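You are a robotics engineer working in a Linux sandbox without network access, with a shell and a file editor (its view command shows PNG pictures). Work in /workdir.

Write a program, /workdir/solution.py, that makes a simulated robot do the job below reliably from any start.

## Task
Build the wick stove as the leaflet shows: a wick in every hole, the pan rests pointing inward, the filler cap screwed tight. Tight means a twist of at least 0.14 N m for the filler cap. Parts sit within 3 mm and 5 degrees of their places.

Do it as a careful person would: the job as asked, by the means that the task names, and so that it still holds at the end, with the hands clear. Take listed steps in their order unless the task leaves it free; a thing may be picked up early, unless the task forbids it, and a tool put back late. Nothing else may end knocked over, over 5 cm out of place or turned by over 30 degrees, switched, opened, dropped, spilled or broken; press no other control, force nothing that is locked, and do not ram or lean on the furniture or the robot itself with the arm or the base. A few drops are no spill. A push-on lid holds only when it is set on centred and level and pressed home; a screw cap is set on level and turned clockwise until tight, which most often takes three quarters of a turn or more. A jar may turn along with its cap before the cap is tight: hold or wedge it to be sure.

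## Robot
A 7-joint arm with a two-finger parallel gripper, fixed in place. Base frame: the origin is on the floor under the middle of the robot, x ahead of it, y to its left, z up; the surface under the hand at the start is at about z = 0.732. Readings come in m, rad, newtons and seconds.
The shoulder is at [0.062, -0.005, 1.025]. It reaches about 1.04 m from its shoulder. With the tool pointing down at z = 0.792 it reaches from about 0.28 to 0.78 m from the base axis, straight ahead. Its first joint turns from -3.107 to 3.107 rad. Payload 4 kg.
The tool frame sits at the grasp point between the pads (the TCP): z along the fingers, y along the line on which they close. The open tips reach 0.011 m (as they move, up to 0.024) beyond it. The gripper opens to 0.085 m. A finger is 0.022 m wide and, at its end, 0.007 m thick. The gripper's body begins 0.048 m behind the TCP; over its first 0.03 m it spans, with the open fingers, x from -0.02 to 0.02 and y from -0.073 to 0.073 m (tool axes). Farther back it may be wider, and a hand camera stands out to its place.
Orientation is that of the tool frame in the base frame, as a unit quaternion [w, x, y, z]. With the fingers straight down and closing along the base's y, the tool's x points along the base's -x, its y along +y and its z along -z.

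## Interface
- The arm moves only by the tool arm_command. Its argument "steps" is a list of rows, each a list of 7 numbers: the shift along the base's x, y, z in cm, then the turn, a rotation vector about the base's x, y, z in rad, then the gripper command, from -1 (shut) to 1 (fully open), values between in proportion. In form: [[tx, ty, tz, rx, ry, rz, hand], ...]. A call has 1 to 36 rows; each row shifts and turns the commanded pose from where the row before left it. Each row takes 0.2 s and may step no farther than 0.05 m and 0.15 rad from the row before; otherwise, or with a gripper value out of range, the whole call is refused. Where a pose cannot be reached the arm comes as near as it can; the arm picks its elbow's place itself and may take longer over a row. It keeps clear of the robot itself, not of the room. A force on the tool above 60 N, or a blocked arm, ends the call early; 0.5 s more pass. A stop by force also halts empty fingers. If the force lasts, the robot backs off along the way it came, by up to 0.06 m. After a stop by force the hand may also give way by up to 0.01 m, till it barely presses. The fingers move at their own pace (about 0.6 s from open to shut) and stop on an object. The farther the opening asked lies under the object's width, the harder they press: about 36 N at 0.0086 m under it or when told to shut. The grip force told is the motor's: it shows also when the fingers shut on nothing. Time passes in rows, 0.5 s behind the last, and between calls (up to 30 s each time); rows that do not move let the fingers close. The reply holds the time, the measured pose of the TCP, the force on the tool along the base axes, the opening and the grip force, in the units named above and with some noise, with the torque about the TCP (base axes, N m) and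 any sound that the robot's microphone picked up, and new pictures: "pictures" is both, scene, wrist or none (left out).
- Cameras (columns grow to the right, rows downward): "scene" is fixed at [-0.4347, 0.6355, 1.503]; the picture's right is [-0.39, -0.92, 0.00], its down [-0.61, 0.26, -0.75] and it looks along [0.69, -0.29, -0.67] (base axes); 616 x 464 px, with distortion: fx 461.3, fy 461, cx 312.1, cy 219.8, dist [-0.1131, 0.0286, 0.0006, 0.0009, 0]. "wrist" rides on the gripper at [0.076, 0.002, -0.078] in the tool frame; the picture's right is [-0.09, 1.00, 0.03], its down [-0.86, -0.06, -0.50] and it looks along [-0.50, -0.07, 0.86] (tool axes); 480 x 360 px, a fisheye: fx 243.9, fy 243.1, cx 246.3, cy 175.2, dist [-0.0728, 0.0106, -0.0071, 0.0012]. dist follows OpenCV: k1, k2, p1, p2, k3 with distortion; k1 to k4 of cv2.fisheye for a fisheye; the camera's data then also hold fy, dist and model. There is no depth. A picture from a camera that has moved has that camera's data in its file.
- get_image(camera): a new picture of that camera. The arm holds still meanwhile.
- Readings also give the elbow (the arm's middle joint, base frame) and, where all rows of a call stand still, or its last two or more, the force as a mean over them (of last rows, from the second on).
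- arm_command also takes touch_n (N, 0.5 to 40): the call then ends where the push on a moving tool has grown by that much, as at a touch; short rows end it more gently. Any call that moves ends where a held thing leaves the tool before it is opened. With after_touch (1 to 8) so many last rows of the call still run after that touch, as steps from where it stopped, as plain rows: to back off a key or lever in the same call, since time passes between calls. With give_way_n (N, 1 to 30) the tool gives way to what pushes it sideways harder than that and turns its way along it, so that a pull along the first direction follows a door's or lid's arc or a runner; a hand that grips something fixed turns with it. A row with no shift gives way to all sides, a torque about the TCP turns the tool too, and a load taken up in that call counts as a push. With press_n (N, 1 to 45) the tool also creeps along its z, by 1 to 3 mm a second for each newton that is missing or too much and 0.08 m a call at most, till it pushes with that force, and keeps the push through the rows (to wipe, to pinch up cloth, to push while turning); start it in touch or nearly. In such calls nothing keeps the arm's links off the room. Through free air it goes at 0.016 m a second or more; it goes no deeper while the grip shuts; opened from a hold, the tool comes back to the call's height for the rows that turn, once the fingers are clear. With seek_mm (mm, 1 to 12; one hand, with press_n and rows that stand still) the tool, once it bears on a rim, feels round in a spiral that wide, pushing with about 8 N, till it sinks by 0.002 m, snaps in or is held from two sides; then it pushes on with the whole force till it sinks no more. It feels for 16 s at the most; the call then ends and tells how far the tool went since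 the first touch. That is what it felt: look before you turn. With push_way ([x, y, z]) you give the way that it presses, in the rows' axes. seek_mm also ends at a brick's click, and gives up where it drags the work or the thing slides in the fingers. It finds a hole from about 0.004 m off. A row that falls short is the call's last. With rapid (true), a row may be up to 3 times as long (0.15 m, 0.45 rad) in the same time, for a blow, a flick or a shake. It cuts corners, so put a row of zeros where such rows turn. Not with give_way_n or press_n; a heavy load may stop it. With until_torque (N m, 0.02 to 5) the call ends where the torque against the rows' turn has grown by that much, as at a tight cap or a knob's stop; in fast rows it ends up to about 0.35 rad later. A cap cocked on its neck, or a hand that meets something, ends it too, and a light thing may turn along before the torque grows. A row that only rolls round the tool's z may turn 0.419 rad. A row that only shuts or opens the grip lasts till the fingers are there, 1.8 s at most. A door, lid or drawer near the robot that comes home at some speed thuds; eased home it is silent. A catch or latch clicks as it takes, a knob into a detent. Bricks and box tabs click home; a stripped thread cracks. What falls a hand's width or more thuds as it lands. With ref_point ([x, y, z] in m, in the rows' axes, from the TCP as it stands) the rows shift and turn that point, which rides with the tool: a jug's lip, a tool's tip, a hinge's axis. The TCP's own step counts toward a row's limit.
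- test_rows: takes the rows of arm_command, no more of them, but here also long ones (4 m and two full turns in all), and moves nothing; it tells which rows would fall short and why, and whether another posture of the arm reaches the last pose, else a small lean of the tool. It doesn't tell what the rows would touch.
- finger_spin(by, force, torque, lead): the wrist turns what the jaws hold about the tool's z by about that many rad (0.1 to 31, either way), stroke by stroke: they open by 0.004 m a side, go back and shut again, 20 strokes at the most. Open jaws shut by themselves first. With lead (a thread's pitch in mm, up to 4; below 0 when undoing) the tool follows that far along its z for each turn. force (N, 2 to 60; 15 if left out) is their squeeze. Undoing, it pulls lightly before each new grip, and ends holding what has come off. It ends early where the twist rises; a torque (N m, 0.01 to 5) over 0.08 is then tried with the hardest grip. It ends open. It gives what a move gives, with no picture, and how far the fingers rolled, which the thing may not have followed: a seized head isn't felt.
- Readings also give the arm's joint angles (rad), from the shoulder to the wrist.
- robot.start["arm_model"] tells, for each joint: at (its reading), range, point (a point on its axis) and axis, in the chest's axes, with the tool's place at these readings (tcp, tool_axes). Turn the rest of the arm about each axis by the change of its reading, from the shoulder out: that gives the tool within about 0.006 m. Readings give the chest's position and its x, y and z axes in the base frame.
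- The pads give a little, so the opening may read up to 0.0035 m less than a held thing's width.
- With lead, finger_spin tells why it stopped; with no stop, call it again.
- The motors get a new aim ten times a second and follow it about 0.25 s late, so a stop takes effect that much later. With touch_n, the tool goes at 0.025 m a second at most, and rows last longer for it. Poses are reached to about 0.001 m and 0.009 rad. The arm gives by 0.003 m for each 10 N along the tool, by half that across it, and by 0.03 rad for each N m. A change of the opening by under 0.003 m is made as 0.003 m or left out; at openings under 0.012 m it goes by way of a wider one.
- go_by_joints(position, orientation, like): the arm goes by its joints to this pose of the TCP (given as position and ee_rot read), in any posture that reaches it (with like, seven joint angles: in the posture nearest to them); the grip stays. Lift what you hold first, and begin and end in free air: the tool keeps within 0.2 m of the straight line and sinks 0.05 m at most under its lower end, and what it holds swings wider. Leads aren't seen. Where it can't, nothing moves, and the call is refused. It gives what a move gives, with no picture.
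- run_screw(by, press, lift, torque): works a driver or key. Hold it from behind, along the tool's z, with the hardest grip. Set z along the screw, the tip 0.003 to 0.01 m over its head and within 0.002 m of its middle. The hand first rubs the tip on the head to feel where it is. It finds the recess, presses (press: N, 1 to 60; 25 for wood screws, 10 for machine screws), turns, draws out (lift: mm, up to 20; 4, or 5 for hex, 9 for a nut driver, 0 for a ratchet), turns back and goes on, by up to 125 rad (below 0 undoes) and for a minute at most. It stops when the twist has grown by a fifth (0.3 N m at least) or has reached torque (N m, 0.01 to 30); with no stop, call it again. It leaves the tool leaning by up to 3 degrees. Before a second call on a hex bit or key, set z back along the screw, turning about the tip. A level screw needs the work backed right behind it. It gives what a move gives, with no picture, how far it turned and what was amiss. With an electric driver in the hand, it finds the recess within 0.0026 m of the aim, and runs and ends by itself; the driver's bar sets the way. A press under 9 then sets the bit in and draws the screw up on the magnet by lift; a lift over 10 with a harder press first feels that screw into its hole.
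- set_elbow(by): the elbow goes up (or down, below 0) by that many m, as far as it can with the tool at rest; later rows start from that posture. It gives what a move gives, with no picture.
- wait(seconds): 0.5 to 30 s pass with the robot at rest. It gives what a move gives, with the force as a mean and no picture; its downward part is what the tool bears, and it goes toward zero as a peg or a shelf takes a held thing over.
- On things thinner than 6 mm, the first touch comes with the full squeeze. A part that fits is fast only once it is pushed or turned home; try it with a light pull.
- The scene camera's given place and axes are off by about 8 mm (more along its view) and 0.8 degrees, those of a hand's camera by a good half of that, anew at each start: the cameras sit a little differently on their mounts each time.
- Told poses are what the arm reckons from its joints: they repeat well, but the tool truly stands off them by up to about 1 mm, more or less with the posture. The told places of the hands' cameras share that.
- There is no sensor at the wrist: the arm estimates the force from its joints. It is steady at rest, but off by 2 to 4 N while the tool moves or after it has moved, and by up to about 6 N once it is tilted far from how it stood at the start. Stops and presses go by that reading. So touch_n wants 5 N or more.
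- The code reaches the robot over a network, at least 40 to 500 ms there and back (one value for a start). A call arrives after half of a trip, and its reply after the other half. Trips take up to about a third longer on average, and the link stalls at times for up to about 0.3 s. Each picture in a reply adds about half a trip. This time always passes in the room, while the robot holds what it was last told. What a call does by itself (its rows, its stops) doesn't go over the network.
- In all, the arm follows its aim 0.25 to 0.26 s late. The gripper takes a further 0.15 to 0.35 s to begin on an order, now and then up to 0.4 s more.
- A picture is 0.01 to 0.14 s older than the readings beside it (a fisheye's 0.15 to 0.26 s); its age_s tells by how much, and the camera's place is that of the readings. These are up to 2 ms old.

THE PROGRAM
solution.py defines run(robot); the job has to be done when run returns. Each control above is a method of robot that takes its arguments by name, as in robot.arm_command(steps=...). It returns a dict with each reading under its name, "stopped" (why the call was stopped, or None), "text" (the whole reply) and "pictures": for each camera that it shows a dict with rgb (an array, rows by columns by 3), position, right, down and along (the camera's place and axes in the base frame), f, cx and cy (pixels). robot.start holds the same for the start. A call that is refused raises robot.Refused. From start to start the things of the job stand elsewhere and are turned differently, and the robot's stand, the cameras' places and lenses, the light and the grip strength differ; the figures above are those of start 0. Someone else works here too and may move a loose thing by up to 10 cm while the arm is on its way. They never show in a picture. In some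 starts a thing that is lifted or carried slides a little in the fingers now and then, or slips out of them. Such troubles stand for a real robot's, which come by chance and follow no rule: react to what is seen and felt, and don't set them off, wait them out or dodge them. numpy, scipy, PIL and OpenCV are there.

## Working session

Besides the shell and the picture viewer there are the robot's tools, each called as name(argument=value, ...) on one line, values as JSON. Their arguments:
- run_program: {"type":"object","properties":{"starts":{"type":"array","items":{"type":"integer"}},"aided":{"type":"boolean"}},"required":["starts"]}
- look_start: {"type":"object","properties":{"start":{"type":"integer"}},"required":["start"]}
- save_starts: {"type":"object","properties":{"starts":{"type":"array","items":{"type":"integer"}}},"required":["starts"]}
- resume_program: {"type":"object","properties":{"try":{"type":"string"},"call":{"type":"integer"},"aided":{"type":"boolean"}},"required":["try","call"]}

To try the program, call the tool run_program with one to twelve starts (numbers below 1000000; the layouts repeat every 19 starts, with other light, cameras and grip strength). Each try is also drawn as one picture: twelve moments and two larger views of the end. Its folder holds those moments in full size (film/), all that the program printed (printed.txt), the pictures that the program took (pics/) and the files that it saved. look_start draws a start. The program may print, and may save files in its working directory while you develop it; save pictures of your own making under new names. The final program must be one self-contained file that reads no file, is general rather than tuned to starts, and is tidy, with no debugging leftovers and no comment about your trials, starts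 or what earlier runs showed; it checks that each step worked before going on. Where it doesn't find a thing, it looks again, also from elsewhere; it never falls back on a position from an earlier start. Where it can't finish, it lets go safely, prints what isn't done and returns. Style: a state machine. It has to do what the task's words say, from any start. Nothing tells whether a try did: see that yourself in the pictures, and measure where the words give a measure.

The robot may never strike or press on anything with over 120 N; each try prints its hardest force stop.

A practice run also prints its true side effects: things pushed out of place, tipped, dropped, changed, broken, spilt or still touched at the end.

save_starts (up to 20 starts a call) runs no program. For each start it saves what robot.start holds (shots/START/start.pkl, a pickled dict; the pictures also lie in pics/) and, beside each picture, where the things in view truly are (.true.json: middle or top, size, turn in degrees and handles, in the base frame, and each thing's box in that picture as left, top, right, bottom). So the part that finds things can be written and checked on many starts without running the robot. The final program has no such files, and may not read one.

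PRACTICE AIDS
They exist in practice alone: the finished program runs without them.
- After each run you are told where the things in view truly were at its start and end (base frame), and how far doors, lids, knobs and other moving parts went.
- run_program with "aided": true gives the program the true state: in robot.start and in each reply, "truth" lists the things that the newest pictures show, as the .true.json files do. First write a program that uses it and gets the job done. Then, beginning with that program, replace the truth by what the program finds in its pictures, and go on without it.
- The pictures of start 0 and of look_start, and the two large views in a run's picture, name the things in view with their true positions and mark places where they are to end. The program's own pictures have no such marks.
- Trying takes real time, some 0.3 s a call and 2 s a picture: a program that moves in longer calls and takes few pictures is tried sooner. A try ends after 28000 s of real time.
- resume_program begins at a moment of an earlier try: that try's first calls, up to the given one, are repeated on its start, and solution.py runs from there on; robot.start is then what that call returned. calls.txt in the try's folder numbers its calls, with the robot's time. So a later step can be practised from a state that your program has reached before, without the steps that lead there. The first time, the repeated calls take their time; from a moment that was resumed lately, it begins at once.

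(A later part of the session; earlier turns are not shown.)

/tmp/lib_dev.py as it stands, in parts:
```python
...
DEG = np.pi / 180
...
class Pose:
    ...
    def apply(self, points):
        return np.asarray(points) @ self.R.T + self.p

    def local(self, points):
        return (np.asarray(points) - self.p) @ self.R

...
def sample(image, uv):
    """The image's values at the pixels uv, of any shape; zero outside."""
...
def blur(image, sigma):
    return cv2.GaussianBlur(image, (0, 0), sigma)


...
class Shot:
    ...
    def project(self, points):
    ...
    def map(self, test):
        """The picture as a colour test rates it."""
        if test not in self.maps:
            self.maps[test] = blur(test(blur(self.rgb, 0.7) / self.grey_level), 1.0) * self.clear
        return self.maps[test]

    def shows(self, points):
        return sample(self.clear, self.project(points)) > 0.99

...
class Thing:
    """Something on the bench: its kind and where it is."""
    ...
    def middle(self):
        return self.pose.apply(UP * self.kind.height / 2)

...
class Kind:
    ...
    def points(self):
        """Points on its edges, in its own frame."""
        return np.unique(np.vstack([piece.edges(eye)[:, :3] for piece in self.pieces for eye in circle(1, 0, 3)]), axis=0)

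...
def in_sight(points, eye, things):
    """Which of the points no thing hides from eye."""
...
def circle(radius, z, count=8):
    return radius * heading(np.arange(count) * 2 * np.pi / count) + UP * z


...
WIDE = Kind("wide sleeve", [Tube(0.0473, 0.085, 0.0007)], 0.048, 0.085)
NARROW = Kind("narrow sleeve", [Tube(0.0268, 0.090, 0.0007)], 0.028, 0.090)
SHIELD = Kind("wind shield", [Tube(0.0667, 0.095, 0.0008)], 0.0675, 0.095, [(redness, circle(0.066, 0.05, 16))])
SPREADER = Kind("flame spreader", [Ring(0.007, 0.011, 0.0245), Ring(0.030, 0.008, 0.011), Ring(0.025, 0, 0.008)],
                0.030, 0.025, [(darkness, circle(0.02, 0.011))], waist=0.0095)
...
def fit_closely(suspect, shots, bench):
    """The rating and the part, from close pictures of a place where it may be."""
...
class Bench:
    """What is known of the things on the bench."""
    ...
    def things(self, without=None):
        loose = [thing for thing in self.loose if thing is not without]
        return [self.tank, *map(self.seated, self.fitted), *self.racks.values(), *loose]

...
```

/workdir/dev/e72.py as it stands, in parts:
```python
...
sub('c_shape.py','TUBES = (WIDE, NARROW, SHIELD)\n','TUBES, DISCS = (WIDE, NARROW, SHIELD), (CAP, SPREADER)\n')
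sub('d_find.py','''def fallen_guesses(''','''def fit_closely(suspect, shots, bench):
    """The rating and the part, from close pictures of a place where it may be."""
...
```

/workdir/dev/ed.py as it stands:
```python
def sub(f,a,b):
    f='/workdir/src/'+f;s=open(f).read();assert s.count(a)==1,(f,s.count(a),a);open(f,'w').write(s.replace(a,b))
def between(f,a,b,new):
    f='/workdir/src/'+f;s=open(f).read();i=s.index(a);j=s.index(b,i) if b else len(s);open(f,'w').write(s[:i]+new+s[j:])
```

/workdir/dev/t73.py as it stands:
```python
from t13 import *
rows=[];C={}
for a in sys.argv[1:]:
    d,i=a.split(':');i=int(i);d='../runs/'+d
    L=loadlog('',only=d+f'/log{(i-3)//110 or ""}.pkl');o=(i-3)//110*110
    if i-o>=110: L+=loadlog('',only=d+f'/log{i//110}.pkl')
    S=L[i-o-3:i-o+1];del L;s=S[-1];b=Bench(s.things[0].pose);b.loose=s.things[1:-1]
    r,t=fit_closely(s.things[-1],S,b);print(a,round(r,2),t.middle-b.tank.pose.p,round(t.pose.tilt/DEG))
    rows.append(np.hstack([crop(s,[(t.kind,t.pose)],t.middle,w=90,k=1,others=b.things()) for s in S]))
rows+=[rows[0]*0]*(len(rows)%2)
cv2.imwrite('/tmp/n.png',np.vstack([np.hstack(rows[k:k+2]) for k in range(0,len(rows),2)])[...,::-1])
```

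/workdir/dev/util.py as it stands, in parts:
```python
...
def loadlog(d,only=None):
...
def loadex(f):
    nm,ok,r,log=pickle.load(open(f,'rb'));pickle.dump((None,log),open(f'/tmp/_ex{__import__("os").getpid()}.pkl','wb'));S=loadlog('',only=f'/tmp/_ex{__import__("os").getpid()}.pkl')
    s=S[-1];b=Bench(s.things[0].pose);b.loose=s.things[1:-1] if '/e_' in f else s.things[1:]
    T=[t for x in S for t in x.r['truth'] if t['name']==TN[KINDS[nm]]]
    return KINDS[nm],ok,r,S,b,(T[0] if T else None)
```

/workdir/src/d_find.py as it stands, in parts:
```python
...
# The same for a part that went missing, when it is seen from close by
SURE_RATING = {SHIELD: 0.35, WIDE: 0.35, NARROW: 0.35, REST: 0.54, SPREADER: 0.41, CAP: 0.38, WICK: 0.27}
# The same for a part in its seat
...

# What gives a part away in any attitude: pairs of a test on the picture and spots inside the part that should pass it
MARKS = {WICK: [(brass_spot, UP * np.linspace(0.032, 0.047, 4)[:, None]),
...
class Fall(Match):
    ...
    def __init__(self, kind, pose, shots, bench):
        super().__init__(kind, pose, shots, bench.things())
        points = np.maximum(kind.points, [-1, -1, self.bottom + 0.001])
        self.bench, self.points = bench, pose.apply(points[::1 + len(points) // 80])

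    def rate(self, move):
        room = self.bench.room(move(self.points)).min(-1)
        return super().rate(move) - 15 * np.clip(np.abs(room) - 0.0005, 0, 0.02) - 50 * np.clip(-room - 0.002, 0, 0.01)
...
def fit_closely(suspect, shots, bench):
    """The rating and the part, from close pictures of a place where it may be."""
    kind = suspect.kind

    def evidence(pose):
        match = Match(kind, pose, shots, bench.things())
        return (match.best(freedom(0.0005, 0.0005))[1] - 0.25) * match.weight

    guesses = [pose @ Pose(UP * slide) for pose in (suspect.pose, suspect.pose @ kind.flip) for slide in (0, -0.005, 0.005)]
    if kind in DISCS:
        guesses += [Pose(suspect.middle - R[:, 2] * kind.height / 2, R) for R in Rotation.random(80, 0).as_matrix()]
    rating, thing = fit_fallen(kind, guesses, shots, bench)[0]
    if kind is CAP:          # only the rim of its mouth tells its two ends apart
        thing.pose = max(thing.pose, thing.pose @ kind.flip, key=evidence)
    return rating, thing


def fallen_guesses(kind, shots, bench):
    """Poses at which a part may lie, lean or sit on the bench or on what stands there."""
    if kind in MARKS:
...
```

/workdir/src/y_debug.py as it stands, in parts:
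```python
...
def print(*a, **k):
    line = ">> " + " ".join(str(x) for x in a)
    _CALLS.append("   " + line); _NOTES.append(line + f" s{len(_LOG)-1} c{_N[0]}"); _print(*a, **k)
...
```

```bash
cd /workdir; sed -n 1,175p src/f_plan.py
```

```text
# ---------------------------------------------------------------- the steps, and how to hold their parts

@dataclass(eq=False)
class Step:
    """A part and its seat in the tank's frame. A step that is not final only sets the part down for a new grip."""
    name: str
    kind: Kind
    seat: Pose
    entry: float         # how far above its seat the part meets the tank
    hover: float         # how far above its seat it is lined up
    final: bool = True

    @property
    def on_tank(self):
        return np.hypot(*self.seat.p[:2]) < BODY[0]


def leaflet():
    return [Step("filler cap", CAP, upright(FITTING_RING * heading(0.0) + UP * 0.0614), 0.0046, 0.020),
            *(Step(f"wick {i + 1}", WICK, upright(place), 0.028, 0.040) for i, place in enumerate(circle(HOLE_RING, 0.042))),
            Step("wide sleeve", WIDE, upright(UP * 0.060), 0.010, 0.052),
            Step("narrow sleeve", NARROW, upright(UP * 0.070), 0.010, 0.087),
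            Step("flame spreader", SPREADER, upright(UP * 0.152), 0.008, 0.022),
            Step("wind shield", SHIELD, upright(UP * 0.052), 0.010, 0.075),
            *(Step(f"pan rest {i + 1}", REST, upright(FITTING_RING * heading(angle) + UP * 0.051, angle + np.pi), 0.027, 0.040)
              for i, angle in enumerate(SOCKET_ANGLES))]


@cache
def hand_points(gap):
    """Points all over the hand, in the tool frame."""
    points = []
    for limits in hand_boxes(gap).reshape(-1, 3, 2):
        spacing = 0.007 if limits[2, 1] > -0.02 else 0.013
        grid = np.stack(np.meshgrid(*(np.linspace(a, b, int((b - a) / spacing) + 2) for a, b in limits)), -1)
        points.append(grid[((grid == limits[:, 0]) | (grid == limits[:, 1])).any(-1)])
    return np.vstack(points)


def clearances(points, things):
    """How near each thing comes to the points; what is far away counts as 0.05."""
    gaps, squares = np.full(len(things), 0.05), (points ** 2).sum(1)
    for i, thing in enumerate(things):
        middle = thing.middle
        near = points[squares - points @ (2 * middle) < (thing.kind.size + 0.025) ** 2 - middle @ middle]
        if len(near):
            gaps[i] = min(thing.distance(near).min(), 0.05)
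    return gaps


@dataclass(eq=False)
class Grip:
    """The fingers on a part, in the part's frame."""
    pose: Pose           # of the tool
    contact: np.ndarray  # a point on the line between the pads
    away: np.ndarray     # the shift that takes the open fingers clear of the part
    cost: float
    width: float         # the opening with the part between the pads
    opening: float       # on the way in
    release: float       # on the way out

    @property
    def before(self):
        return self.pose.shifted(self.away)


def holds(kind, gaps, low, inset, places=((0, 0),), yaws=(0,), cost=0.0):
    """Grips from a part's top, at many slants.

    low is the height of the fingertips' lowest corner. The middle of the contact lies inset from their end, over a place.
    """
    for pitch, yaw, place in product(np.arange(-48, 49, 4) * DEG, yaws, places):
        R = pointing_down(yaw * DEG, pitch)
        contact = np.array([*place, low + 0.011 * abs(np.sin(pitch)) + inset * np.cos(pitch)])
        pose = Pose(contact - (tip_reach(gaps[0]) - inset) * R[:, 2], R)
        yield Grip(pose, contact, UP * (kind.height - low + 0.006), cost + 2.5 * abs(pitch) + 0.8 * pitch ** 2, *gaps)


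def pinches(kind, width, across, heights, depths, cost=0.0):
    """Grips from all sides that close along across, on the part's axis; the fingertips reach a depth beyond it."""
    first = np.array([np.roll(across, -1), across, np.cross(np.roll(across, -1), across)]).T
    angles = [0] if across[2] else np.add.outer([0, 90, 180, 270], [0, 13, 26, 37, 45, 53, 64, 77]).ravel() * DEG
    for angle, height, depth, corner in product(angles, heights, depths, (0, -1, 1)):
        inset = depth / np.hypot(1, corner)
        R = first @ turn([0, angle, 0])
        pose = Pose(UP * height - R @ [corner * (0.011 - inset), 0, tip_reach(width) - inset], R)
        total = cost + 0.002 / depth + 0.3 * abs(corner) + 30 * abs(height - heights[0])
        yield Grip(pose, UP * height, -R[:, 2] * (0.025 + depth + width / 2), total, width, width + 0.009, width + 0.007)


@cache
def grips(kind, fallen=False):
    """All the ways to take a part, the plainest first."""
    plain = {CAP: [holds(kind, (0.030, 0.048, 0.040), 0.004, 0.006)],
             WICK: [holds(kind, (0.012, 0.028, 0.018), 0.0405, 0.006)],
             WIDE: [holds(kind, (0.0035, 0.018, 0.014), 0.063, 0.010, ((0, -0.0468), (0, 0.0468)))],
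             NARROW: [holds(kind, (0.056, 0.072, 0.064), 0.071, 0.009)],
             SPREADER: [holds(kind, (0.014, 0.032, 0.026), 0.013, 0.006)],
             SHIELD: [holds(kind, (0.003, 0.018, 0.012), 0.077, 0.009, ((0, -0.066), (0, 0.066)))],
             REST: [holds(kind, (0.005, 0.022, 0.018), 0.107, 0.018, ((0.006, 0),), (0, 180)),
                    holds(kind, (0.058, 0.074, 0.068), 0.119, 0.014, ((0.0215, 0),), (90, -90), cost=2.0)]}
    others = {CAP: [pinches(kind, 0.030, (0, 1, 0), (0.010, 0.006), (0.007,))],
              WICK: [pinches(kind, 0.012, (0, 1, 0), (0.040, 0.046, 0.033), (0.009, 0.0043)),
                     pinches(kind, 0.008, (0, 1, 0), (0.014,), (0.004,), cost=3.0),
                     *(pinches(kind, 0.058, (0, 0, way), (0.029,), (0.004,), cost=3.0) for way in (1, -1))],
              WIDE: [holds(kind, (0.0035, 0.018, 0.014), 0.068, 0.008, ((0, -0.0468), (0, 0.0468)), cost=0.2)],
              NARROW: [pinches(kind, 0.055, (0, 1, 0), (0.045, 0.075, 0.02), (0.014,))],
              SPREADER: [pinches(kind, 0.060, (0, 1, 0), (0.0095,), (0.009,))],
              REST: [*(pinches(kind, 0.015, (way, 0, 0), (0.088, 0.11, 0.06, 0.035, 0.012), (0.008, 0.0017)) for way in (1, -1)),
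                     *(pinches(kind, 0.005, (0, way, 0), (0.095, 0.125, 0.06), (0.014, 0.006)) for way in (1, -1))]}
    ways = sorted(chain(*plain[kind], *others.get(kind, []) * fallen), key=lambda grip: grip.cost)
    return [grip for grip in ways if kind.distance(grip.pose.apply(hand_points(grip.opening - 0.001))).min() > 0.001]


@cache
def turns(kind):
    """The turns that leave a part as it is: about its axis and, for a tube, end for end."""
    spins = [upright(np.zeros(3), yaw) for yaw in ([0] if kind is REST else np.arange(0, 360, 15) * DEG)]
    return spins + [kind.flip @ spin for spin in spins if kind in TUBES]


# ---------------------------------------------------------------- the bench

class Bench:
    """What is known of the things on the bench."""

    def __init__(self, tank):
        self.tank = Thing(TANK, tank)
        self.loose = []      # parts that wait, and what stands about
        self.fitted = []     # the steps that are done
        self.racks = {}      # for a kind of part, the block that it waits in
        self.homes = []      # the parts as they stood when they were taken
        self.misses = []     # the tool's poses at which the part in hand was not got

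    @property
    def level(self):
        return self.tank.pose.p[2]

    def seated(self, step):
        return Thing(step.kind, self.tank.pose @ step.seat)

    def things(self, without=None):
        loose = [thing for thing in self.loose if thing is not without]
        return [self.tank, *map(self.seated, self.fitted), *self.racks.values(), *loose]

    def waiting(self, kind):
        return [thing for thing in self.loose if thing.kind is kind]

    @contextmanager
    def assuming(self, thing):
        """Counts thing among those on the bench for a while, so that the hand keeps clear of it."""
        self.loose.append(thing)
        try:
            yield
        finally:
            self.loose.remove(thing)

    def room(self, points):
        """How far each point is from the bench and from the things near it."""
        room = points[..., 2] - self.level
        for thing in self.things():
            near = ((points - thing.middle) ** 2).sum(-1) < (thing.kind.size + 0.03) ** 2
            if near.any():
                room[near] = np.minimum(room[near], thing.distance(points[near]))
        return room

    def area(self, *more):
        """The piece of the bench that the work takes up, widened to hold more points."""
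        own = [thing.middle + circle(thing.kind.radius, 0) for thing in self.things() + self.homes if thing.kind is not BOTTLE]
        return Area(own + list(more))

    def is_stray(self, thing):
        """Whether thing does anything but stand on the bench or in its rack."""
        return thing.pose.tilt > 6 * DEG or abs(thing.pose.p[2] - self.level - thing.kind.foot) > 0.003
```

```bash
cd /workdir; sed -n 175,341p src/f_plan.py
```

```text
    def is_known(self, thing):
        return any(map(thing.is_about, self.things()))

    def is_free(self, thing, without=None):
        """Whether thing can stand where it seems to, with the things that are known."""
        for other in self.things(without):
            same = other.kind is thing.kind
            apart = min(2 * thing.kind.radius, 0.03) if same else 0.7 * max(thing.kind.radius, other.kind.radius)
            if other not in self.racks.values() and level_distance(thing.middle, other.middle) < apart:
                return False
        return self.room(thing.middle[None])[0] > -0.002 and level_distance(thing.middle, self.tank.pose.p) > BODY[0]

    def place_rack(self, kind, complete):
        """Puts the block under the parts of this kind, which stand in rows along it, unless it is known better."""
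        feet = np.array([thing.pose.p for thing in self.waiting(kind)])
        if len(feet) and (complete or kind not in self.racks or self.racks[kind].distance(feet).max() > 0):
            along = np.linalg.svd(feet - feet.mean(0))[2][0]
            self.racks[kind] = Thing(RACKS[kind], upright(at_height(feet.mean(0), self.level), bearing(along)))

    def laid_flat(self, thing):
        """The thing set exactly flat on the bench, if it nearly is so."""
        R = thing.pose.R
        side = np.abs(R[2]).argmax()
        slant = np.cross(R[:, side] * np.sign(R[2, side]), UP)
        R = turn(slant) @ R
        pose = Pose(thing.middle - R[:, 2] * thing.kind.height / 2, R)
        gap = pose.apply(thing.kind.points)[:, 2].min() - self.level
        flat = np.linalg.norm(slant) * thing.kind.size < 0.003 and abs(gap) < 0.0025
        return Thing(thing.kind, pose.shifted(-UP * gap)) if flat else thing


class Area:
    """The smallest convex piece of the bench that holds the given points."""

    def __init__(self, points):
        self.sides = ConvexHull(np.vstack(points)[:, :2]).equations

    def depth(self, points):
        return -(points[..., :2] @ self.sides[:, :2].T + self.sides[:, 2]).max(-1)


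class Planner:
    """Weighs the ways to take one part and to set it down, with the bench as it is now.

    With slack the limits are a little wider, so that a plan still holds when the part is in the fingers.
    """

    def __init__(self, arm, bench, part, slack=False):
        self.arm, self.bench, self.part, self.slack = arm, bench, part, slack
        self.things = bench.things(without=part)
        own = part.middle + circle(part.kind.radius, 0)
        self.area, self.lane = bench.area(own), bench.area(own, arm.shoulder + circle(0.2, 0))
        self.seated, self.best_stance, self.plan = cache(bench.seated), cache(self.best_stance), cache(self.plan)

    def strain(self, tool, rise):
        """How awkward it is for the arm to stand at tool and to rise from there; infinite where it cannot."""
        arm, lean = self.arm, np.pi - tool.tilt
        if lean > (56 + 3 * self.slack) * DEG:
            return np.inf
        near, far = sorted([arm.stretch(tool), arm.stretch(tool.shifted(UP * rise))])
        twist = abs(arm.twist(tool))
        if max(far - REACH, FOLD + 0.06 * lean - near) > 0.006 * self.slack or twist > (162 + 6 * self.slack) * DEG:
            return np.inf
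        outside = max(-self.lane.depth(tool.apply([0, 0, -0.22])), 0)
        misses = sum(tool.near(miss, 0.015, 25 * DEG) for miss in self.bench.misses)
        return 60 * max(far - REACH + 0.015, 0) + 0.1 * twist + 0.6 * lean ** 2 + 60 * outside + 2 * misses

    def crowding(self, tool, gap):
        """How little room the hand has at tool; infinite where it has none."""
        points, least = tool.apply(hand_points(gap)), 0.001 - 0.002 * self.slack
        if points[:, 2].min() < self.bench.level + least - 0.0005:
            return np.inf
        gaps = clearances(points, self.things)
        tight = np.clip(1 - gaps / 0.025, 0, None) ** 2
        return 1.3 * tight.max() + (0.3 * tight + tight ** 4).sum() if gaps.min() >= least else np.inf

    def best_stance(self, thing, grip, gap, rise):
        """The cost of the best way to stand at thing with this grip, and the turn of thing that it takes."""
        best, spins = (np.inf, None), turns(thing.kind)
        strains = [self.strain(thing.pose @ spin @ grip.pose, rise) for spin in spins]
        for i in np.argsort(strains):
            stance, before = thing.pose @ spins[i] @ grip.pose, thing.pose @ spins[i] @ grip.before
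            if strains[i] < best[0] and (cost := strains[i] + self.crowding(stance, gap)) < best[0]:
                if thing.pose.stands or self.strain(before, 0) + self.crowding(before, gap) < np.inf:
                    best = (cost, spins[i])
        return best

    def plan(self, part, step):
        """The grip that suits both the part's place and its seat: its cost, the grip, and the turn for taking it."""
        best, others = (np.inf, None, None), [thing for thing in self.bench.loose if thing is not self.part]
        if clearances(self.seated(step).pose.apply(part.kind.points), others).min(initial=1) < 0.001:
            return best
        for grip in grips(part.kind, not (part.pose.stands and step.seat.stands)):
            taking = (part, grip, grip.opening, LIFT)
            setting = (self.seated(step), grip, grip.width + 0.005, step.hover + 0.012)
            cost = grip.cost
            for stance in (taking, setting) if part is self.part else (setting, taking):
                if cost < best[0]:
                    cost += self.best_stance(*stance)[0]
            if cost < best[0]:
                best = (cost, grip, self.best_stance(*taking)[1])
        return best

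    def detour(self, part, step, places, place):
        """The cost of fitting part by way of place and, if need be, of another of the places, where it stands."""
        first, there = self.plan(part, place)[0], self.seated(place)
        rest = self.plan(there, step)[0] if first < np.inf else 0
        if rest == np.inf and not place.seat.stands:
            rest = min((self.detour(there, step, [], other) for other in places if other.seat.stands), default=rest)
        return first + 1.5 + 4 * level_distance(part.middle, there.middle) + rest

    def free_spots(self):
        """Places among the work's own things with room to lay the part down, near it and at an easy reach."""
        grid, racks = level_grid(self.bench.tank.pose.p, 0.5, 0.02), self.bench.racks.values()
        room = np.min([thing.distance(grid) if thing in racks else level_distance(grid, thing.middle) - thing.kind.radius
                       for thing in self.things], 0)
        room = np.minimum(room, self.area.depth(grid) + 0.04) - 0.5 * self.part.kind.size
        score = np.minimum(room, 0.07) - 0.2 * np.abs(level_distance(grid, self.arm.shoulder) - 0.54)
        score -= 0.1 * level_distance(grid, self.part.middle) + (room < 0)
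        return [grid[index] for index in peaks(score, 3, 5) if room[index] > 0]

    def has_room(self, pose):
        points = pose.apply(self.part.kind.points)
        return clearances(points, self.things).min() > 0.01 and self.area.depth(points).min() > -0.04

    def places_aside(self, steps):
        """Steps that set the part down for a new grip: on an open seat, where such a part stood, or on its side."""
        step, kind, bench = steps[0], self.part.kind, self.bench
        poses = [home.pose @ upright(np.zeros(3), yaw) for home in bench.homes for yaw in (0, np.pi)[:1 + (kind is REST)]
                 if home.kind is kind and bench.is_free(home, self.part)]
        for spot in [] if self.part.pose.stands else self.free_spots():
            yaws = self.arm.azimuth(spot) + np.array([0, 45, -45, 90, -90]) * DEG
            tilt = (75 if kind is SPREADER else 90) * DEG      # from there the spreader tips onto its foot
            poses += filter(self.has_room, (pose.shifted(spot) for pose in lying_poses(kind, yaws, tilt)))
        places = [replace(other, name=step.name, final=False) for other in steps[1:] if other.kind is kind]
        for pose in poses:
            entry = kind.sunk * pose.stands
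            places.append(replace(step, seat=bench.tank.pose.inverse() @ pose, entry=entry, hover=entry + 0.013, final=False))
        return places

    def nudge(self):
        """A stroke of the shut fingers that pushes the part into the open: the tool's poses at its start and end."""
        random, part, fingers = np.random.default_rng(0), self.part, hand_points(0.0)
        body, best = part.pose.apply(part.kind.points), (np.inf, None)
        for way in circle(1, 0, 24):
            rooms = [clearances(body + way * length, self.things).min() for length in np.arange(0, 0.071, 0.01)]
            there = part.middle + way * 0.07
            if min(rooms) < min(rooms[0], 0) - 0.002 or self.area.depth(there) < min(self.area.depth(part.middle), 0.01):
                continue
            outcome = 30 * abs(level_distance(there, self.arm.shoulder) - 0.54) - 200 * rooms[-1]
            for _ in range(200):
                spot = part.pose.apply(UP * part.kind.height * random.uniform(0.15, 0.85))
                tool = Pose(np.zeros(3), pointing_down(*random.uniform(-1, 1, 3) * [np.pi, 0.6, 0.35]))
                tips = tool.apply(fingers)
                tips = tips[tips[:, 2] < tips[:, 2].min() + 0.003]
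                low = max(spot[2] - 0.002, self.bench.level + 0.0015)
                tool = tool.shifted(at_height(spot - tips.mean(0), low - tips[:, 2].min()))
                while clearances(tool.apply(fingers), [part])[0] < 0.004:
                    tool = tool.shifted(-0.003 * way)
                cost = outcome + 100 * abs(np.cross(spot - part.middle, way)[2]) + 2 * self.strain(tool, LIFT)
                for length in (0, 0.08, 0.04, 0.02, 0.06):
                    if cost < best[0]:
                        cost += 0.4 * self.crowding(tool.shifted(way * length), 0.0)
                if cost + self.strain(tool.shifted(way * 0.08), LIFT) < best[0]:
                    best = (cost, (tool, tool.shifted(way * 0.08)))
        return best[1]
```

```bash
cd /workdir; sed -n 1,110p src/b_shot.py
```

```text
# ---------------------------------------------------------------- pictures

def sample(image, uv):
    """The image's values at the pixels uv, of any shape; zero outside."""
    flat = np.asarray(uv, np.float32).reshape(-1, 2)
    padded = np.zeros(((len(flat) // 1024 + 1) * 1024, 2), np.float32)
    padded[:len(flat)] = flat
    values = cv2.remap(image, padded.reshape(-1, 1024, 2), None, cv2.INTER_LINEAR)
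    return values.reshape((len(padded),) + image.shape[2:])[:len(flat)].reshape(uv.shape[:-1] + image.shape[2:])


def blur(image, sigma):
    return cv2.GaussianBlur(image, (0, 0), sigma)


def edge_tensor(rgb):
    """Per pixel: the colour gradient's tensor (xx, xy, yy), scaled by the strongest edge nearby."""
    smooth = np.sqrt(blur(rgb, 0.7) + 8)
    gx, gy = cv2.Sobel(smooth, -1, 1, 0) / 8, cv2.Sobel(smooth, -1, 0, 1) / 8
    tensor = np.dstack([(gx * gx).sum(2), (gx * gy).sum(2), (gy * gy).sum(2)])
    strongest = blur(cv2.dilate(np.sqrt(tensor[..., 0] + tensor[..., 2]), np.ones((5, 5), np.uint8)), 1.5)
    return tensor / ((strongest + 0.3) ** 2)[..., None]


class Shot:
    """A picture with its camera, and the pose of the hand that carried the camera."""

    def __init__(self, picture, tool=None, gap=None, white=(1, 1, 1)):
        self.rgb = (picture["rgb"] / np.asarray(white)).astype(np.float32)
        self.grey = self.rgb.mean(2)
        u, _, vt = np.linalg.svd(np.array([picture["right"], picture["down"], picture["along"]]).T)
        self.told = self.camera = Pose(picture["position"], u @ vt)
        self.focal = np.array([picture["f"], picture.get("fy", picture["f"])])
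        self.centre = np.array([picture["cx"], picture["cy"]])
        self.dist = np.array(picture.get("dist", np.zeros(5)), float)
        self.fisheye = picture.get("model") == "fisheye"
        self.tool, self.gap, self.maps = tool, gap, {}

    def correct(self, mount):
        """Moves the camera from its told place by the measured error of its mount."""
        self.camera = self.told @ Pose(mount[:3], turn(mount[3:]))
        return self

    def project(self, points):
        q = self.camera.local(points)
        r = np.hypot(q[..., 0], q[..., 1]) + 1e-9
        if self.fisheye:
            angle = np.minimum(np.arctan2(r, q[..., 2]), 1.5)
            bent = angle * np.polyval(np.r_[self.dist[3::-1], 1], angle * angle)
            return q[..., :2] * (bent / r)[..., None] * self.focal + self.centre
        depth = np.maximum(q[..., 2], r / 1.2)
        x, y = q[..., 0] / depth, q[..., 1] / depth
        k1, k2, p1, p2, k3 = self.dist
        r2 = x * x + y * y
        gain = 1 + r2 * (k1 + r2 * (k2 + r2 * k3))
        xy = np.stack([x * gain + 2 * p1 * x * y + p2 * (r2 + 2 * x * x),
                       y * gain + p1 * (r2 + 2 * y * y) + 2 * p2 * x * y], -1)
        return xy * self.focal + self.centre

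    @cached_property
    def clear(self):
        """1 where the picture shows the room, 0 on the hand and outside the lens."""
        mask = np.ones(self.grey.shape, np.uint8)
        if self.fisheye:
            lit = cv2.convexHull(np.argwhere(blur(self.grey, 1.5) > 35)[:, ::-1].astype(np.int32))
            mask = cv2.erode(cv2.fillConvexPoly(mask * 0, lit, 1), np.ones((7, 7), np.uint8))
        mask[:2] = mask[-2:] = mask[:, :2] = mask[:, -2:] = 0
        if self.tool is not None:
            for x0, x1, y0, y1, z0, z1 in hand_boxes(self.gap)[:-4]:
                corners = np.stack(np.meshgrid([x0, x1], np.linspace(y0, y1, 4), [z0, z1]), -1).reshape(-1, 3)
                outline = cv2.convexHull(self.project(self.tool.apply(corners)).round().astype(np.int32))
                cv2.fillConvexPoly(mask, outline, 0)
        return cv2.erode(mask, np.ones((3, 3), np.uint8)).astype(np.float32)

    @cached_property
    def grey_level(self):
        return np.median(self.grey[self.clear > 0])

    @cached_property
    def edges(self):
        return edge_tensor(self.rgb) * self.clear[..., None]

    def map(self, test):
        """The picture as a colour test rates it."""
        if test not in self.maps:
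            self.maps[test] = blur(test(blur(self.rgb, 0.7) / self.grey_level), 1.0) * self.clear
        return self.maps[test]

    def shows(self, points):
        return sample(self.clear, self.project(points)) > 0.99

    def colours(self, points):
        """The colours at these places, and whether they are in view."""
        uv = self.project(points)
        return sample(self.rgb, uv), sample(self.clear, uv) > 0.99


def level_grid(centre, half, step):
    """A square of points on the level through centre; columns run along x, rows along y."""
    line = np.arange(-round(half / step), round(half / step) + 1) * step
    x, y = np.meshgrid(line, line)
    return np.stack([x, y, np.zeros_like(x)], -1) + centre


def disc_kernel(inner, outer, step):
    """A filter that takes the mean over a ring."""
    r = np.linalg.norm(level_grid(np.zeros(3), outer + step, step), axis=-1)
    weight = np.clip((outer - r) / step + 0.5, 0, 1) * (np.clip((r - inner) / step + 0.5, 0, 1) if inner else 1)
    return (weight / weight.sum()).astype(np.float32)
```

```bash
cd /workdir/dev; cat > t75.py <<'E'
from t13 import *
def dots(rgb):
    g=np.log(blur(rgb.mean(-1),0.5)+0.1)
    xx,xy,yy=(cv2.Sobel(g,-1,a,2-a)/4 for a in (2,1,0))
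    pit=(xx+yy)/2-np.hypot((xx-yy)/2,xy)
    return np.clip(cv2.dilate(pit,np.ones((7,7),np.uint8))/0.02-0.4,0,1)
for f in sorted(glob.glob('ex/e_034*.pkl')):
    k,ok,r,S,b,T=loadex(f)
    if k not in (WIDE,NARROW): continue
    r,t=fit_closely(S[0].things[-1],S,b)
    P=t.pose.apply(np.vstack([circle(k.radius,z,24) for z in np.linspace(0.2,0.8,6)*k.height]))
    vals=[]
    for s in S:
        keep=s.shows(P)&in_sight(P,s.camera.p,b.things())
        vals.append(sample(s.map(dots),s.project(P))[keep])
    err=np.linalg.norm(t.middle-T['centre'])*1000 if T else -1
    print(f[5:-4],k.name[:4],'%.2f'%r,'err %4.0f'%err,'tilt %3.0f'%(t.pose.tilt/DEG),'dots %.2f'%np.concatenate(vals).mean(),np.round([v.mean() if len(v) else -1 for v in vals],2))
E
OMP_NUM_THREADS=1 timeout 550 python3 t75.py
```

```text
034_start10_112 wide 0.54 err    2 tilt 177 dots 0.85 [0.84 0.88 0.85 0.82]
034_start10_135 narr 0.40 err    3 tilt  86 dots 0.93 [0.94 0.94 0.92 0.93]
034_start10_185 narr 0.41 err    3 tilt  94 dots 0.93 [0.9  0.93 0.92 0.95]
034_start10_202 narr 0.41 err    3 tilt  94 dots 0.94 [0.95 0.94 0.92 0.94]
034_start10_76 wide 0.56 err    2 tilt  15 dots 0.78 [0.76 0.75 0.81 0.79]
034_start10_94 wide 0.51 err    0 tilt 155 dots 0.85 [0.86 0.84 0.83 0.85]
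034_start11_114 wide 0.59 err    1 tilt   1 dots 0.50 [0.48 0.55 0.46 0.49]
034_start11_140 narr 0.34 err  624 tilt  90 dots 0.11 [0.1  0.12 0.08 0.15]
034_start11_144 narr 0.25 err  127 tilt 174 dots 0.64 [0.61 0.67 0.65 0.61]
034_start11_148 narr 0.36 err  615 tilt  84 dots 0.11 [0.16 0.11 0.08 0.08]
034_start11_166 narr 0.26 err  403 tilt  90 dots 0.39 [0.31 0.36 0.4  0.48]
034_start11_170 narr 0.27 err  126 tilt 170 dots 0.70 [0.77 0.71 0.6  0.7 ]
034_start11_78 wide 0.55 err    1 tilt  89 dots 0.91 [0.92 0.91 0.91 0.92]
034_start11_96 wide 0.51 err    1 tilt  91 dots 0.92 [0.89 0.94 0.97 0.9 ]
034_start13_113 wide 0.53 err    2 tilt 180 dots 0.88 [0.89 0.91 0.88 0.85]
034_start13_135 narr 0.33 err    1 tilt  89 dots 0.82 [0.82 0.82 0.82 0.84]
034_start13_139 narr 0.34 err  906 tilt  84 dots 0.37 [0.35 0.36 0.34 0.43]
034_start13_164 narr 0.33 err    0 tilt  88 dots 0.81 [0.82 0.8  0.8  0.84]
034_start13_168 narr 0.44 err 1022 tilt  92 dots 0.95 [0.97 0.95 0.93 0.97]
034_start13_185 narr 0.33 err    1 tilt  91 dots 0.81 [0.8  0.81 0.81 0.83]
034_start13_189 narr 0.43 err 1022 tilt  89 dots 0.94 [0.94 0.92 0.93 0.97]
034_start13_77 wide 0.53 err   -1 tilt   2 dots 0.60 [0.69 0.56 0.51 0.63]
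034_start13_95 wide 0.54 err    1 tilt  18 dots 0.91 [0.9  0.92 0.88 0.92]
034_start16_110 wide 0.52 err    0 tilt  89 dots 0.87 [0.88 0.83 0.86 0.89]
034_start16_168 narr 0.34 err    1 tilt  88 dots 0.90 [0.92 0.87 0.94 0.88]
034_start16_172 narr 0.36 err  868 tilt  90 dots 0.20 [0.19 0.17 0.21 0.23]
034_start16_190 narr 0.34 err    1 tilt  89 dots 0.93 [0.94 0.93 0.94 0.89]
034_start16_194 narr 0.36 err  906 tilt  89 dots 0.22 [0.27 0.16 0.24 0.22]
034_start16_212 narr 0.33 err    1 tilt  92 dots 0.92 [0.94 0.93 0.92 0.9 ]
034_start16_216 narr 0.28 err  269 tilt 173 dots 0.68 [0.69 0.75 0.71 0.57]
034_start16_220 narr 0.34 err  534 tilt  86 dots 0.12 [0.14 0.08 0.1  0.15]
034_start16_76 wide 0.50 err    1 tilt  87 dots 0.86 [0.88 0.86 0.85 0.85]
034_start16_93 wide 0.51 err    1 tilt  91 dots 0.87 [0.93 0.83 0.84 0.86]
034_start4_111 wide 0.55 err    1 tilt 180 dots 0.81 [0.79 0.82 0.79 0.82]
034_start4_145 narr 0.26 err  103 tilt  90 dots 0.52 [0.53 0.52 0.49 0.55]
034_start4_162 narr 0.47 err    0 tilt  91 dots 0.94 [0.93 0.92 0.94 0.96]
034_start4_179 narr 0.47 err    1 tilt  91 dots 0.93 [0.93 0.93 0.92 0.95]
034_start4_196 narr 0.47 err    1 tilt  88 dots 0.94 [0.91 0.95 0.91 0.98]
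034_start4_75 wide 0.54 err    0 tilt 180 dots 0.85 [0.84 0.84 0.87 0.83]
034_start4_93 wide 0.54 err    1 tilt 180 dots 0.85 [0.83 0.88 0.87 0.79]
034_start6_105 narr 0.40 err    2 tilt  92 dots 0.78 [0.78 0.78 0.78 0.78]
034_start6_111 narr 0.36 err    1 tilt  91 dots 0.78 [0.75 0.82 0.79 0.78]
034_start6_129 narr 0.35 err    2 tilt  95 dots 0.78 [0.76 0.78 0.79 0.79]
034_start6_83 wide 0.55 err    1 tilt 178 dots 0.65 [0.57 0.7  0.67 0.68]
```

```bash
cd /workdir/dev; cat > /tmp/e.py <<'E'
from ed import *
sub('d_find.py',"SURE_RATING = {SHIELD: 0.35, WIDE: 0.35, NARROW: 0.35,","SURE_RATING = {SHIELD: 0.35, WIDE: 0.35, NARROW: 0.30,")
sub('d_find.py','''# What gives a part away in any''','''def perforation(rgb):
    """High where small, dark dots lie close together."""
    xx, xy, yy = (cv2.Sobel(np.log(blur(rgb.mean(-1), 0.5) + 0.1), -1, order, 2 - order) / 4 for order in (2, 1, 0))
    pits = (xx + yy) / 2 - np.hypot((xx - yy) / 2, xy)
    return np.clip(cv2.dilate(pits, np.ones((7, 7), np.uint8)) / 0.02 - 0.4, 0, 1)


# What gives a part away in any''')
sub('d_find.py','''        self.bench, self.points = bench, pose.apply(points[::1 + len(points) // 80])
''','''        self.bench, self.points = bench, pose.apply(points[::1 + len(points) // 80])
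        if kind is SPREADER and bench.is_in_bore(Thing(kind, pose).middle):
            self.trust = 0.0
''')
sub('d_find.py','''        thing.pose = max(thing.pose, thing.pose @ kind.flip, key=evidence)
''','''        thing.pose = max(thing.pose, thing.pose @ kind.flip, key=evidence)
    if kind in (WIDE, NARROW):
        wall = thing.pose.apply(np.vstack([circle(kind.radius, z, 24) for z in np.linspace(0.2, 0.8, 6) * kind.height]))
        dots = [sample(shot.map(perforation), shot.project(wall))[shot.shows(wall)] for shot in shots]
        rating *= min(0.5 + 0.8 * np.concatenate(dots + [[0.5]]).mean(), 1)
''')
sub('f_plan.py','''    def is_free(self, thing''','''    def is_in_bore(self, point):
        """Whether point lies well inside the narrow sleeve, where the flame spreader cannot get."""
        places = [thing.pose.local(point) for thing in self.things() if thing.kind is NARROW]
        return any(np.hypot(x, y) < NARROW.radius and 0.005 < z < NARROW.height - 0.005 for x, y, z in places)

    def is_free(self, thing''')
E
python3 -c "import sys;sys.path.insert(0,'.');exec(open('/tmp/e.py').read())"
cat > t76.py <<'E'
from t13 import *
for f in sorted(glob.glob('ex/e_*.pkl')):
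    k,ok,r0,S,b,T=loadex(f)
    if k.name[:4] not in sys.argv[1:]: continue
    r,t=fit_closely(S[0].things[-1],S,b)
    err=np.linalg.norm(t.middle-T['centre'])*1000 if T else -1
    print(f[5:-4],k.name[:4],'%.2f %.2f'%(r0,r),'err %4.0f'%err,'tilt %3.0f'%(t.pose.tilt/DEG),'z %.0f'%((t.middle[2]-b.level)*1000),'ACCEPT' if r>SURE_RATING[k] else '')
E
(OMP_NUM_THREADS=1 timeout 550 python3 t76.py flam >/tmp/a.txt &) ; OMP_NUM_THREADS=1 timeout 550 python3 t76.py narr | awk '{print $1,$4,$6,$11}' | paste - - - ; sleep 20; cat /tmp/a.txt; ls ../runs | tail -30 | tr '\n' ' '; grep -l "examine" ../runs/031*/notes.txt
```

```text
029_start1_129 0.22 446 	029_start1_146 0.41 1 ACCEPT	029_start1_152 0.39 1 ACCEPT
029_start7_112 0.39 1 ACCEPT	034_start10_135 0.40 3 ACCEPT	034_start10_185 0.41 3 ACCEPT
034_start10_202 0.41 3 ACCEPT	034_start11_140 0.20 624 	034_start11_144 0.25 127 
034_start11_148 0.21 615 	034_start11_166 0.21 403 	034_start11_170 0.27 126 
034_start13_135 0.33 1 ACCEPT	034_start13_139 0.27 906 	034_start13_164 0.33 0 ACCEPT
034_start13_168 0.44 1022 ACCEPT	034_start13_185 0.33 1 ACCEPT	034_start13_189 0.43 1022 ACCEPT
034_start16_168 0.34 1 ACCEPT	034_start16_172 0.24 868 	034_start16_190 0.34 1 ACCEPT
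034_start16_194 0.24 906 	034_start16_212 0.33 1 ACCEPT	034_start16_216 0.28 269 
034_start16_220 0.20 534 	034_start4_145 0.24 103 	034_start4_162 0.47 0 ACCEPT
034_start4_179 0.47 1 ACCEPT	034_start4_196 0.47 1 ACCEPT	034_start6_105 0.40 2 ACCEPT
034_start6_111 0.36 1 ACCEPT	034_start6_129 0.35 2 ACCEPT	
026_start225 026_start227 026_start238 026_start243 026_start257 026_start270 026_start280 027_start225 028_start225 029_start0 029_start1 029_start2 029_start3 029_start5 029_start7 029_start8 029_start9 030_start0 031_start12 031_start3 031_start8 031_start9 032_start3 033_start3 034_start10 034_start11 034_start13 034_start16 034_start4 034_start6 ../runs/031_start12/notes.txt
../runs/031_start3/notes.txt
../runs/031_start8/notes.txt
../runs/031_start9/notes.txt
```

```bash
cd /workdir/dev; cat /tmp/a.txt; grep -h "examine" ../runs/031*/notes.txt | grep -i "spread" | cut -c1-170; grep -n "examine" ../runs/031*/notes.txt | grep -i spread | cut -c1-60; cat ../src/y_debug.py
```

```text
# ---- development hooks
import pickle as _pk, sys as _sys, traceback as _tb, time as _tm
_LOG, _CALLS, _NOTES, _JOB, _TRUTH, _N = [], [], [], [None], [[]], [0]
_shoot, _run, _take, _init = Arm.shoot, run, Arm.take, Job.__init__
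_NAMES = {'tank': 'stove tank', 'wick': 'stove wick', 'wide sleeve': 'wide flame sleeve', 'narrow sleeve': 'narrow flame sleeve'}
def _stack(n):
    f = _sys._getframe(2); names = []
    while f and len(names) < n and f.f_code.co_name != 'run':
        names.append(f.f_code.co_name); f = f.f_back
    return "/".join(names)
def _pp(p): return None if p is None else (p.p.copy(), p.R.copy())
def _init2(self, robot):
    _JOB[0] = self; _init(self, robot)
def _shoot2(self):
    s = _shoot(self); j = _JOB[0]
    r = dict(self.reply); r["tag"] = _stack(4); r["mount"] = self.mount.copy(); r["white"] = self.white.copy()
    pic = dict(r["pictures"]["wrist"]); pic["rgb"] = cv2.imencode(".png", pic["rgb"])[1]; r["pictures"] = {"wrist": pic}
    r["step"] = j.steps[0].name if j.steps else ""; r["held"] = _pp(j.held); r["call"] = _N[0]
    r["things"] = [(t.kind.name, _pp(t.pose)) for t in j.bench.things()] if j.bench else []
    _TRUTH[0] = r.get("truth") or []
    _LOG.append(r)
    _CALLS.append(f"   shot {len(_LOG)-1} {r['tag']}")
    return s
def _take2(self, r):
    extra = [l for l in r['text'].split('\n') if l.split(':')[0] not in ('time_s','position','ee_rot','ft_force','mean force','torque','finger_gap','grip_force','joint angles','elbow','chest position','chest axes',"joints allow a turn about the tool's z of")]
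    _CALLS.append(f"{_N[0]} t{r['time_s']} {_stack(5)} {r['position']} F{r.get('mean force', r['ft_force'])} T{r['torque']} gap {r['finger_gap']} j7 {r['joint angles'][6]} {' '.join(extra)[:260]}")
    _N[0] += 1
    return _take(self, r)
def note(tag, pose, *vals, kind=None):
    j = _JOB[0]; err = ""
    kind = kind or (TANK if tag in ("tank", "cal") else None)
    T = _TRUTH[0]
    if isinstance(T, dict): T = T.get("things") or sum([v.get("things", []) if isinstance(v, dict) else v for v in T.values()], [])
    if kind:
        c = pose.apply([0.0215 if kind is REST else 0, 0, kind.height / 2])
        T = [t for t in T if t["name"] == _NAMES.get(kind.name, kind.name) and "centre" in t]
        if T:
            t = min(T, key=lambda t: np.linalg.norm(c - t["centre"]))
            err = " err " + " ".join(f"{x:.1f}" for x in (c - t["centre"]) * 1000) + f" tilt {pose.tilt/DEG:.1f}/{t['tilt']}"
            if kind in (TANK, REST): err += f" yaw {wrap(pose.yaw - (t['yaw'] + (-90 if kind is TANK else 180)) * DEG) / DEG:.1f}"
    line = f"{j.steps[0].name if j.steps else ''}: {tag} s{len(_LOG)-1} c{_N[0]} " + " ".join(f"{v:.2f}" for v in vals) + err
    _CALLS.append("   # " + line); _NOTES.append(line)
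Arm.shoot, Arm.take, Job.__init__ = _shoot2, _take2, _init2
_print = print
def print(*a, **k):
    line = ">> " + " ".join(str(x) for x in a)
    _CALLS.append("   " + line); _NOTES.append(line + f" s{len(_LOG)-1} c{_N[0]}"); _print(*a, **k)
def run(robot):
    t0 = _tm.process_time()
    try:
        _run(robot)
    except Exception:
        print(_tb.format_exc()[-900:])
    finally:
        _NOTES.append(f"cpu {_tm.process_time() - t0:.0f}")
        _pk.dump((None, _LOG[:110]), open("log.pkl", "wb"))
        for i in range(110, len(_LOG), 110): _pk.dump((None, _LOG[i:i + 110]), open(f"log{i // 110}.pkl", "wb"))
        open("trace.txt", "w").write("\n".join(_CALLS) + "\n")
        open("notes.txt", "w").write("\n".join(_NOTES) + "\n")
```

```bash
cd /workdir; grep "flame spreader: examine" runs/0{29,3}*/notes.txt | cut -c6-130; ls runs/034_start6/*.pkl
```

```text
029_start1/notes.txt:flame spreader: examine s174 c645 0.62 12.03 err 0.2 0.2 -0.4 tilt 0.1/0
029_start2/notes.txt:flame spreader: examine s169 c700 0.58 13.05 err 0.3 0.1 1.0 tilt 3.2/0
029_start5/notes.txt:flame spreader: examine s162 c582 0.46 149.45 err 138.9 178.7 866.7 tilt 179.6/0
029_start7/notes.txt:flame spreader: examine s134 c540 0.50 149.46 err 94.0 454.0 866.9 tilt 179.6/0
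034_start6/notes.txt:flame spreader: examine s258 c1013 0.49 154.40 err 116.5 -104.1 141.8 tilt 175.3/0
034_start6/notes.txt:flame spreader: examine s264 c1038 0.20 27.52 err 99.2 -307.2 14.9 tilt 108.2/0
034_start6/notes.txt:flame spreader: examine s281 c1075 0.46 12.02 err -0.1 -0.7 -0.6 tilt 0.1/0
034_start6/notes.txt:flame spreader: examine s299 c1124 0.45 12.03 err -0.6 -0.1 -0.6 tilt 0.1/0
034_start6/notes.txt:flame spreader: examine s317 c1174 0.31 131.54 err -2.3 -21.0 38.0 tilt 39.2/140
034_start6/notes.txt:flame spreader: examine s321 c1183 0.16 82.36 err 10.2 73.4 -11.2 tilt 80.1/140
034_start6/notes.txt:flame spreader: examine s325 c1192 0.26 24.26 err 125.3 212.1 -69.3 tilt 119.9/140
034_start6/notes.txt:flame spreader: examine s329 c1201 0.22 29.39 err -314.6 362.3 -64.2 tilt 90.8/140
034_start6/notes.txt:flame spreader: examine s346 c1238 0.28 130.70 err 9.0 -20.3 37.1 tilt 55.7/140
034_start6/notes.txt:flame spreader: examine s350 c1247 0.23 149.63 err -2.2 22.7 56.1 tilt 5.5/140
034_start6/notes.txt:flame spreader: examine s354 c1256 0.35 16.72 err 277.3 78.1 -76.9 tilt 10.5/140
034_start6/notes.txt:flame spreader: examine s371 c1293 0.29 121.36 err 9.9 -21.6 27.8 tilt 53.6/140
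034_start6/notes.txt:flame spreader: examine s375 c1302 0.33 128.83 err -27.6 10.7 35.2 tilt 48.6/140
034_start6/notes.txt:flame spreader: examine s379 c1312 0.27 29.83 err 120.9 205.3 -63.7 tilt 68.1/140
034_start6/notes.txt:flame spreader: examine s396 c1352 0.28 136.21 err 8.1 -15.8 42.6 tilt 31.2/140
034_start6/notes.txt:flame spreader: examine s400 c1361 0.17 83.70 err 13.4 69.3 -9.9 tilt 122.6/140
034_start6/notes.txt:flame spreader: examine s404 c1370 0.23 30.03 err -309.1 365.0 -63.5 tilt 90.0/140
034_start6/notes.txt:flame spreader: examine s408 c1379 0.26 28.41 err 118.9 205.6 -65.2 tilt 60.6/140
034_start6/notes.txt:flame spreader: examine s412 c1388 0.34 16.53 err 277.8 78.3 -77.0 tilt 9.4/140
034_start6/notes.txt:flame spreader: examine s429 c1425 0.25 94.93 err 0.5 -2.2 1.4 tilt 143.7/140
034_start6/notes.txt:flame spreader: examine s433 c1434 0.23 99.60 err -6.6 52.3 6.0 tilt 116.7/140
034_start6/notes.txt:flame spreader: examine s437 c1443 0.22 29.79 err -306.2 366.8 -63.8 tilt 83.4/140
034_start6/notes.txt:flame spreader: examine s441 c1452 0.33 16.40 err 277.5 78.7 -77.2 tilt 9.3/140
034_start6/notes.txt:flame spreader: examine s445 c1461 0.25 92.35 err -45.9 -14.5 -1.2 tilt 98.1/140
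034_start6/notes.txt:flame spreader: examine s449 c1470 0.26 25.55 err 122.6 211.9 -68.0 tilt 115.1/140
runs/034_start6/log.pkl
runs/034_start6/log1.pkl
runs/034_start6/log2.pkl
runs/034_start6/log3.pkl
runs/034_start6/log4.pkl
```

```bash
cd /workdir/dev; OMP_NUM_THREADS=1 timeout 550 python3 t73.py 029_start5:162 029_start7:134 034_start6:258 034_start6:281; cat /tmp/a.txt
```

```text
029_start5:162 0.39 [0.0001 0.0012 0.1557] 9
029_start7:134 0.43 [-0.0014  0.0012  0.1568] 12
034_start6:258 0.42 [0.0036 0.001  0.1571] 158
034_start6:281 0.46 [-0.1167  0.1033  0.012 ] 0
```

```bash
cd /workdir/dev; cat > t77.py <<'E'
from t13 import *
for a in sys.argv[1:]:
    d,i=a.split(':');i=int(i);d='../runs/'+d
    L=loadlog('',only=d+f'/log{(i-3)//110 or ""}.pkl');o=(i-3)//110*110
    if i-o>=110: L+=loadlog('',only=d+f'/log{i//110}.pkl')
    S=L[i-o-3:i-o+1];del L;s=S[-1];b=Bench(s.things[0].pose);b.loose=s.things[1:-1]
    r,t=fit_closely(s.things[-1],S,b)
    P=t.pose.apply(np.vstack([circle(0.016,0.006,24),circle(0.012,0.006,24)]))
    print(a,round(r,2),t.middle-b.tank.pose.p,round(t.pose.tilt/DEG),[round(sample(s.map(perforation),s.project(P)).mean(),2) for s in S])
E
grep "flame spreader: examine" ../runs/0{1,2}[0-8]*/notes.txt | cut -c9-130 | head;  OMP_NUM_THREADS=1 timeout 550 python3 t77.py 029_start5:162 029_start7:134 034_start6:258 034_start6:281 034_start6:299 029_start1:174 029_start2:169
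```

```text
016_start0/notes.txt:flame spreader: examine s95 c435 0.53 12.47 err -0.3 0.3 0.2 tilt 2.7/0
017_start5/notes.txt:flame spreader: examine s195 c703 0.48 149.09 err 8.1 86.0 83.1 tilt 179.4/172
017_start5/notes.txt:flame spreader: examine s212 c740 0.48 149.05 err 8.1 85.9 83.1 tilt 179.1/172
017_start5/notes.txt:flame spreader: examine s229 c777 0.47 149.29 err 8.2 86.0 83.3 tilt 179.6/172
017_start5/notes.txt:flame spreader: examine s246 c815 0.48 149.22 err 8.0 86.0 83.2 tilt 179.6/172
017_start5/notes.txt:flame spreader: examine s263 c852 0.47 149.17 err 8.2 86.1 83.2 tilt 179.8/172
017_start5/notes.txt:flame spreader: examine s280 c889 0.49 148.89 err 8.1 86.0 82.9 tilt 179.6/172
017_start5/notes.txt:flame spreader: examine s297 c926 0.49 149.39 err 8.1 85.9 83.4 tilt 179.5/172
017_start5/notes.txt:flame spreader: examine s314 c964 0.47 150.24 err 8.1 86.4 84.3 tilt 179.1/172
017_start5/notes.txt:flame spreader: examine s331 c1001 0.39 156.38 err 7.4 87.5 90.4 tilt 12.3/172
029_start5:162 0.39 [0.0001 0.0012 0.1557] 9 [0.5, 0.51, 0.55, 0.52]
029_start7:134 0.43 [-0.0014  0.0012  0.1568] 12 [0.64, 0.63, 0.51, 0.51]
034_start6:258 0.42 [0.0036 0.001  0.1571] 158 [0.72, 0.58, 0.47, 0.55]
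034_start6:281 0.46 [-0.1167  0.1033  0.012 ] 0 [0.14, 0.05, 0.06, 0.19]
034_start6:299 0.45 [-0.1302  0.0859  0.012 ] 0 [0.08, 0.04, 0.05, 0.14]
029_start1:174 0.62 [-0.2538 -0.005   0.012 ] 0 [0.09, 0.1, 0.15, 0.12]
029_start2:169 0.58 [ 0.0817 -0.1726  0.013 ] 4 [0.01, 0.01, 0.01, 0.03]
```

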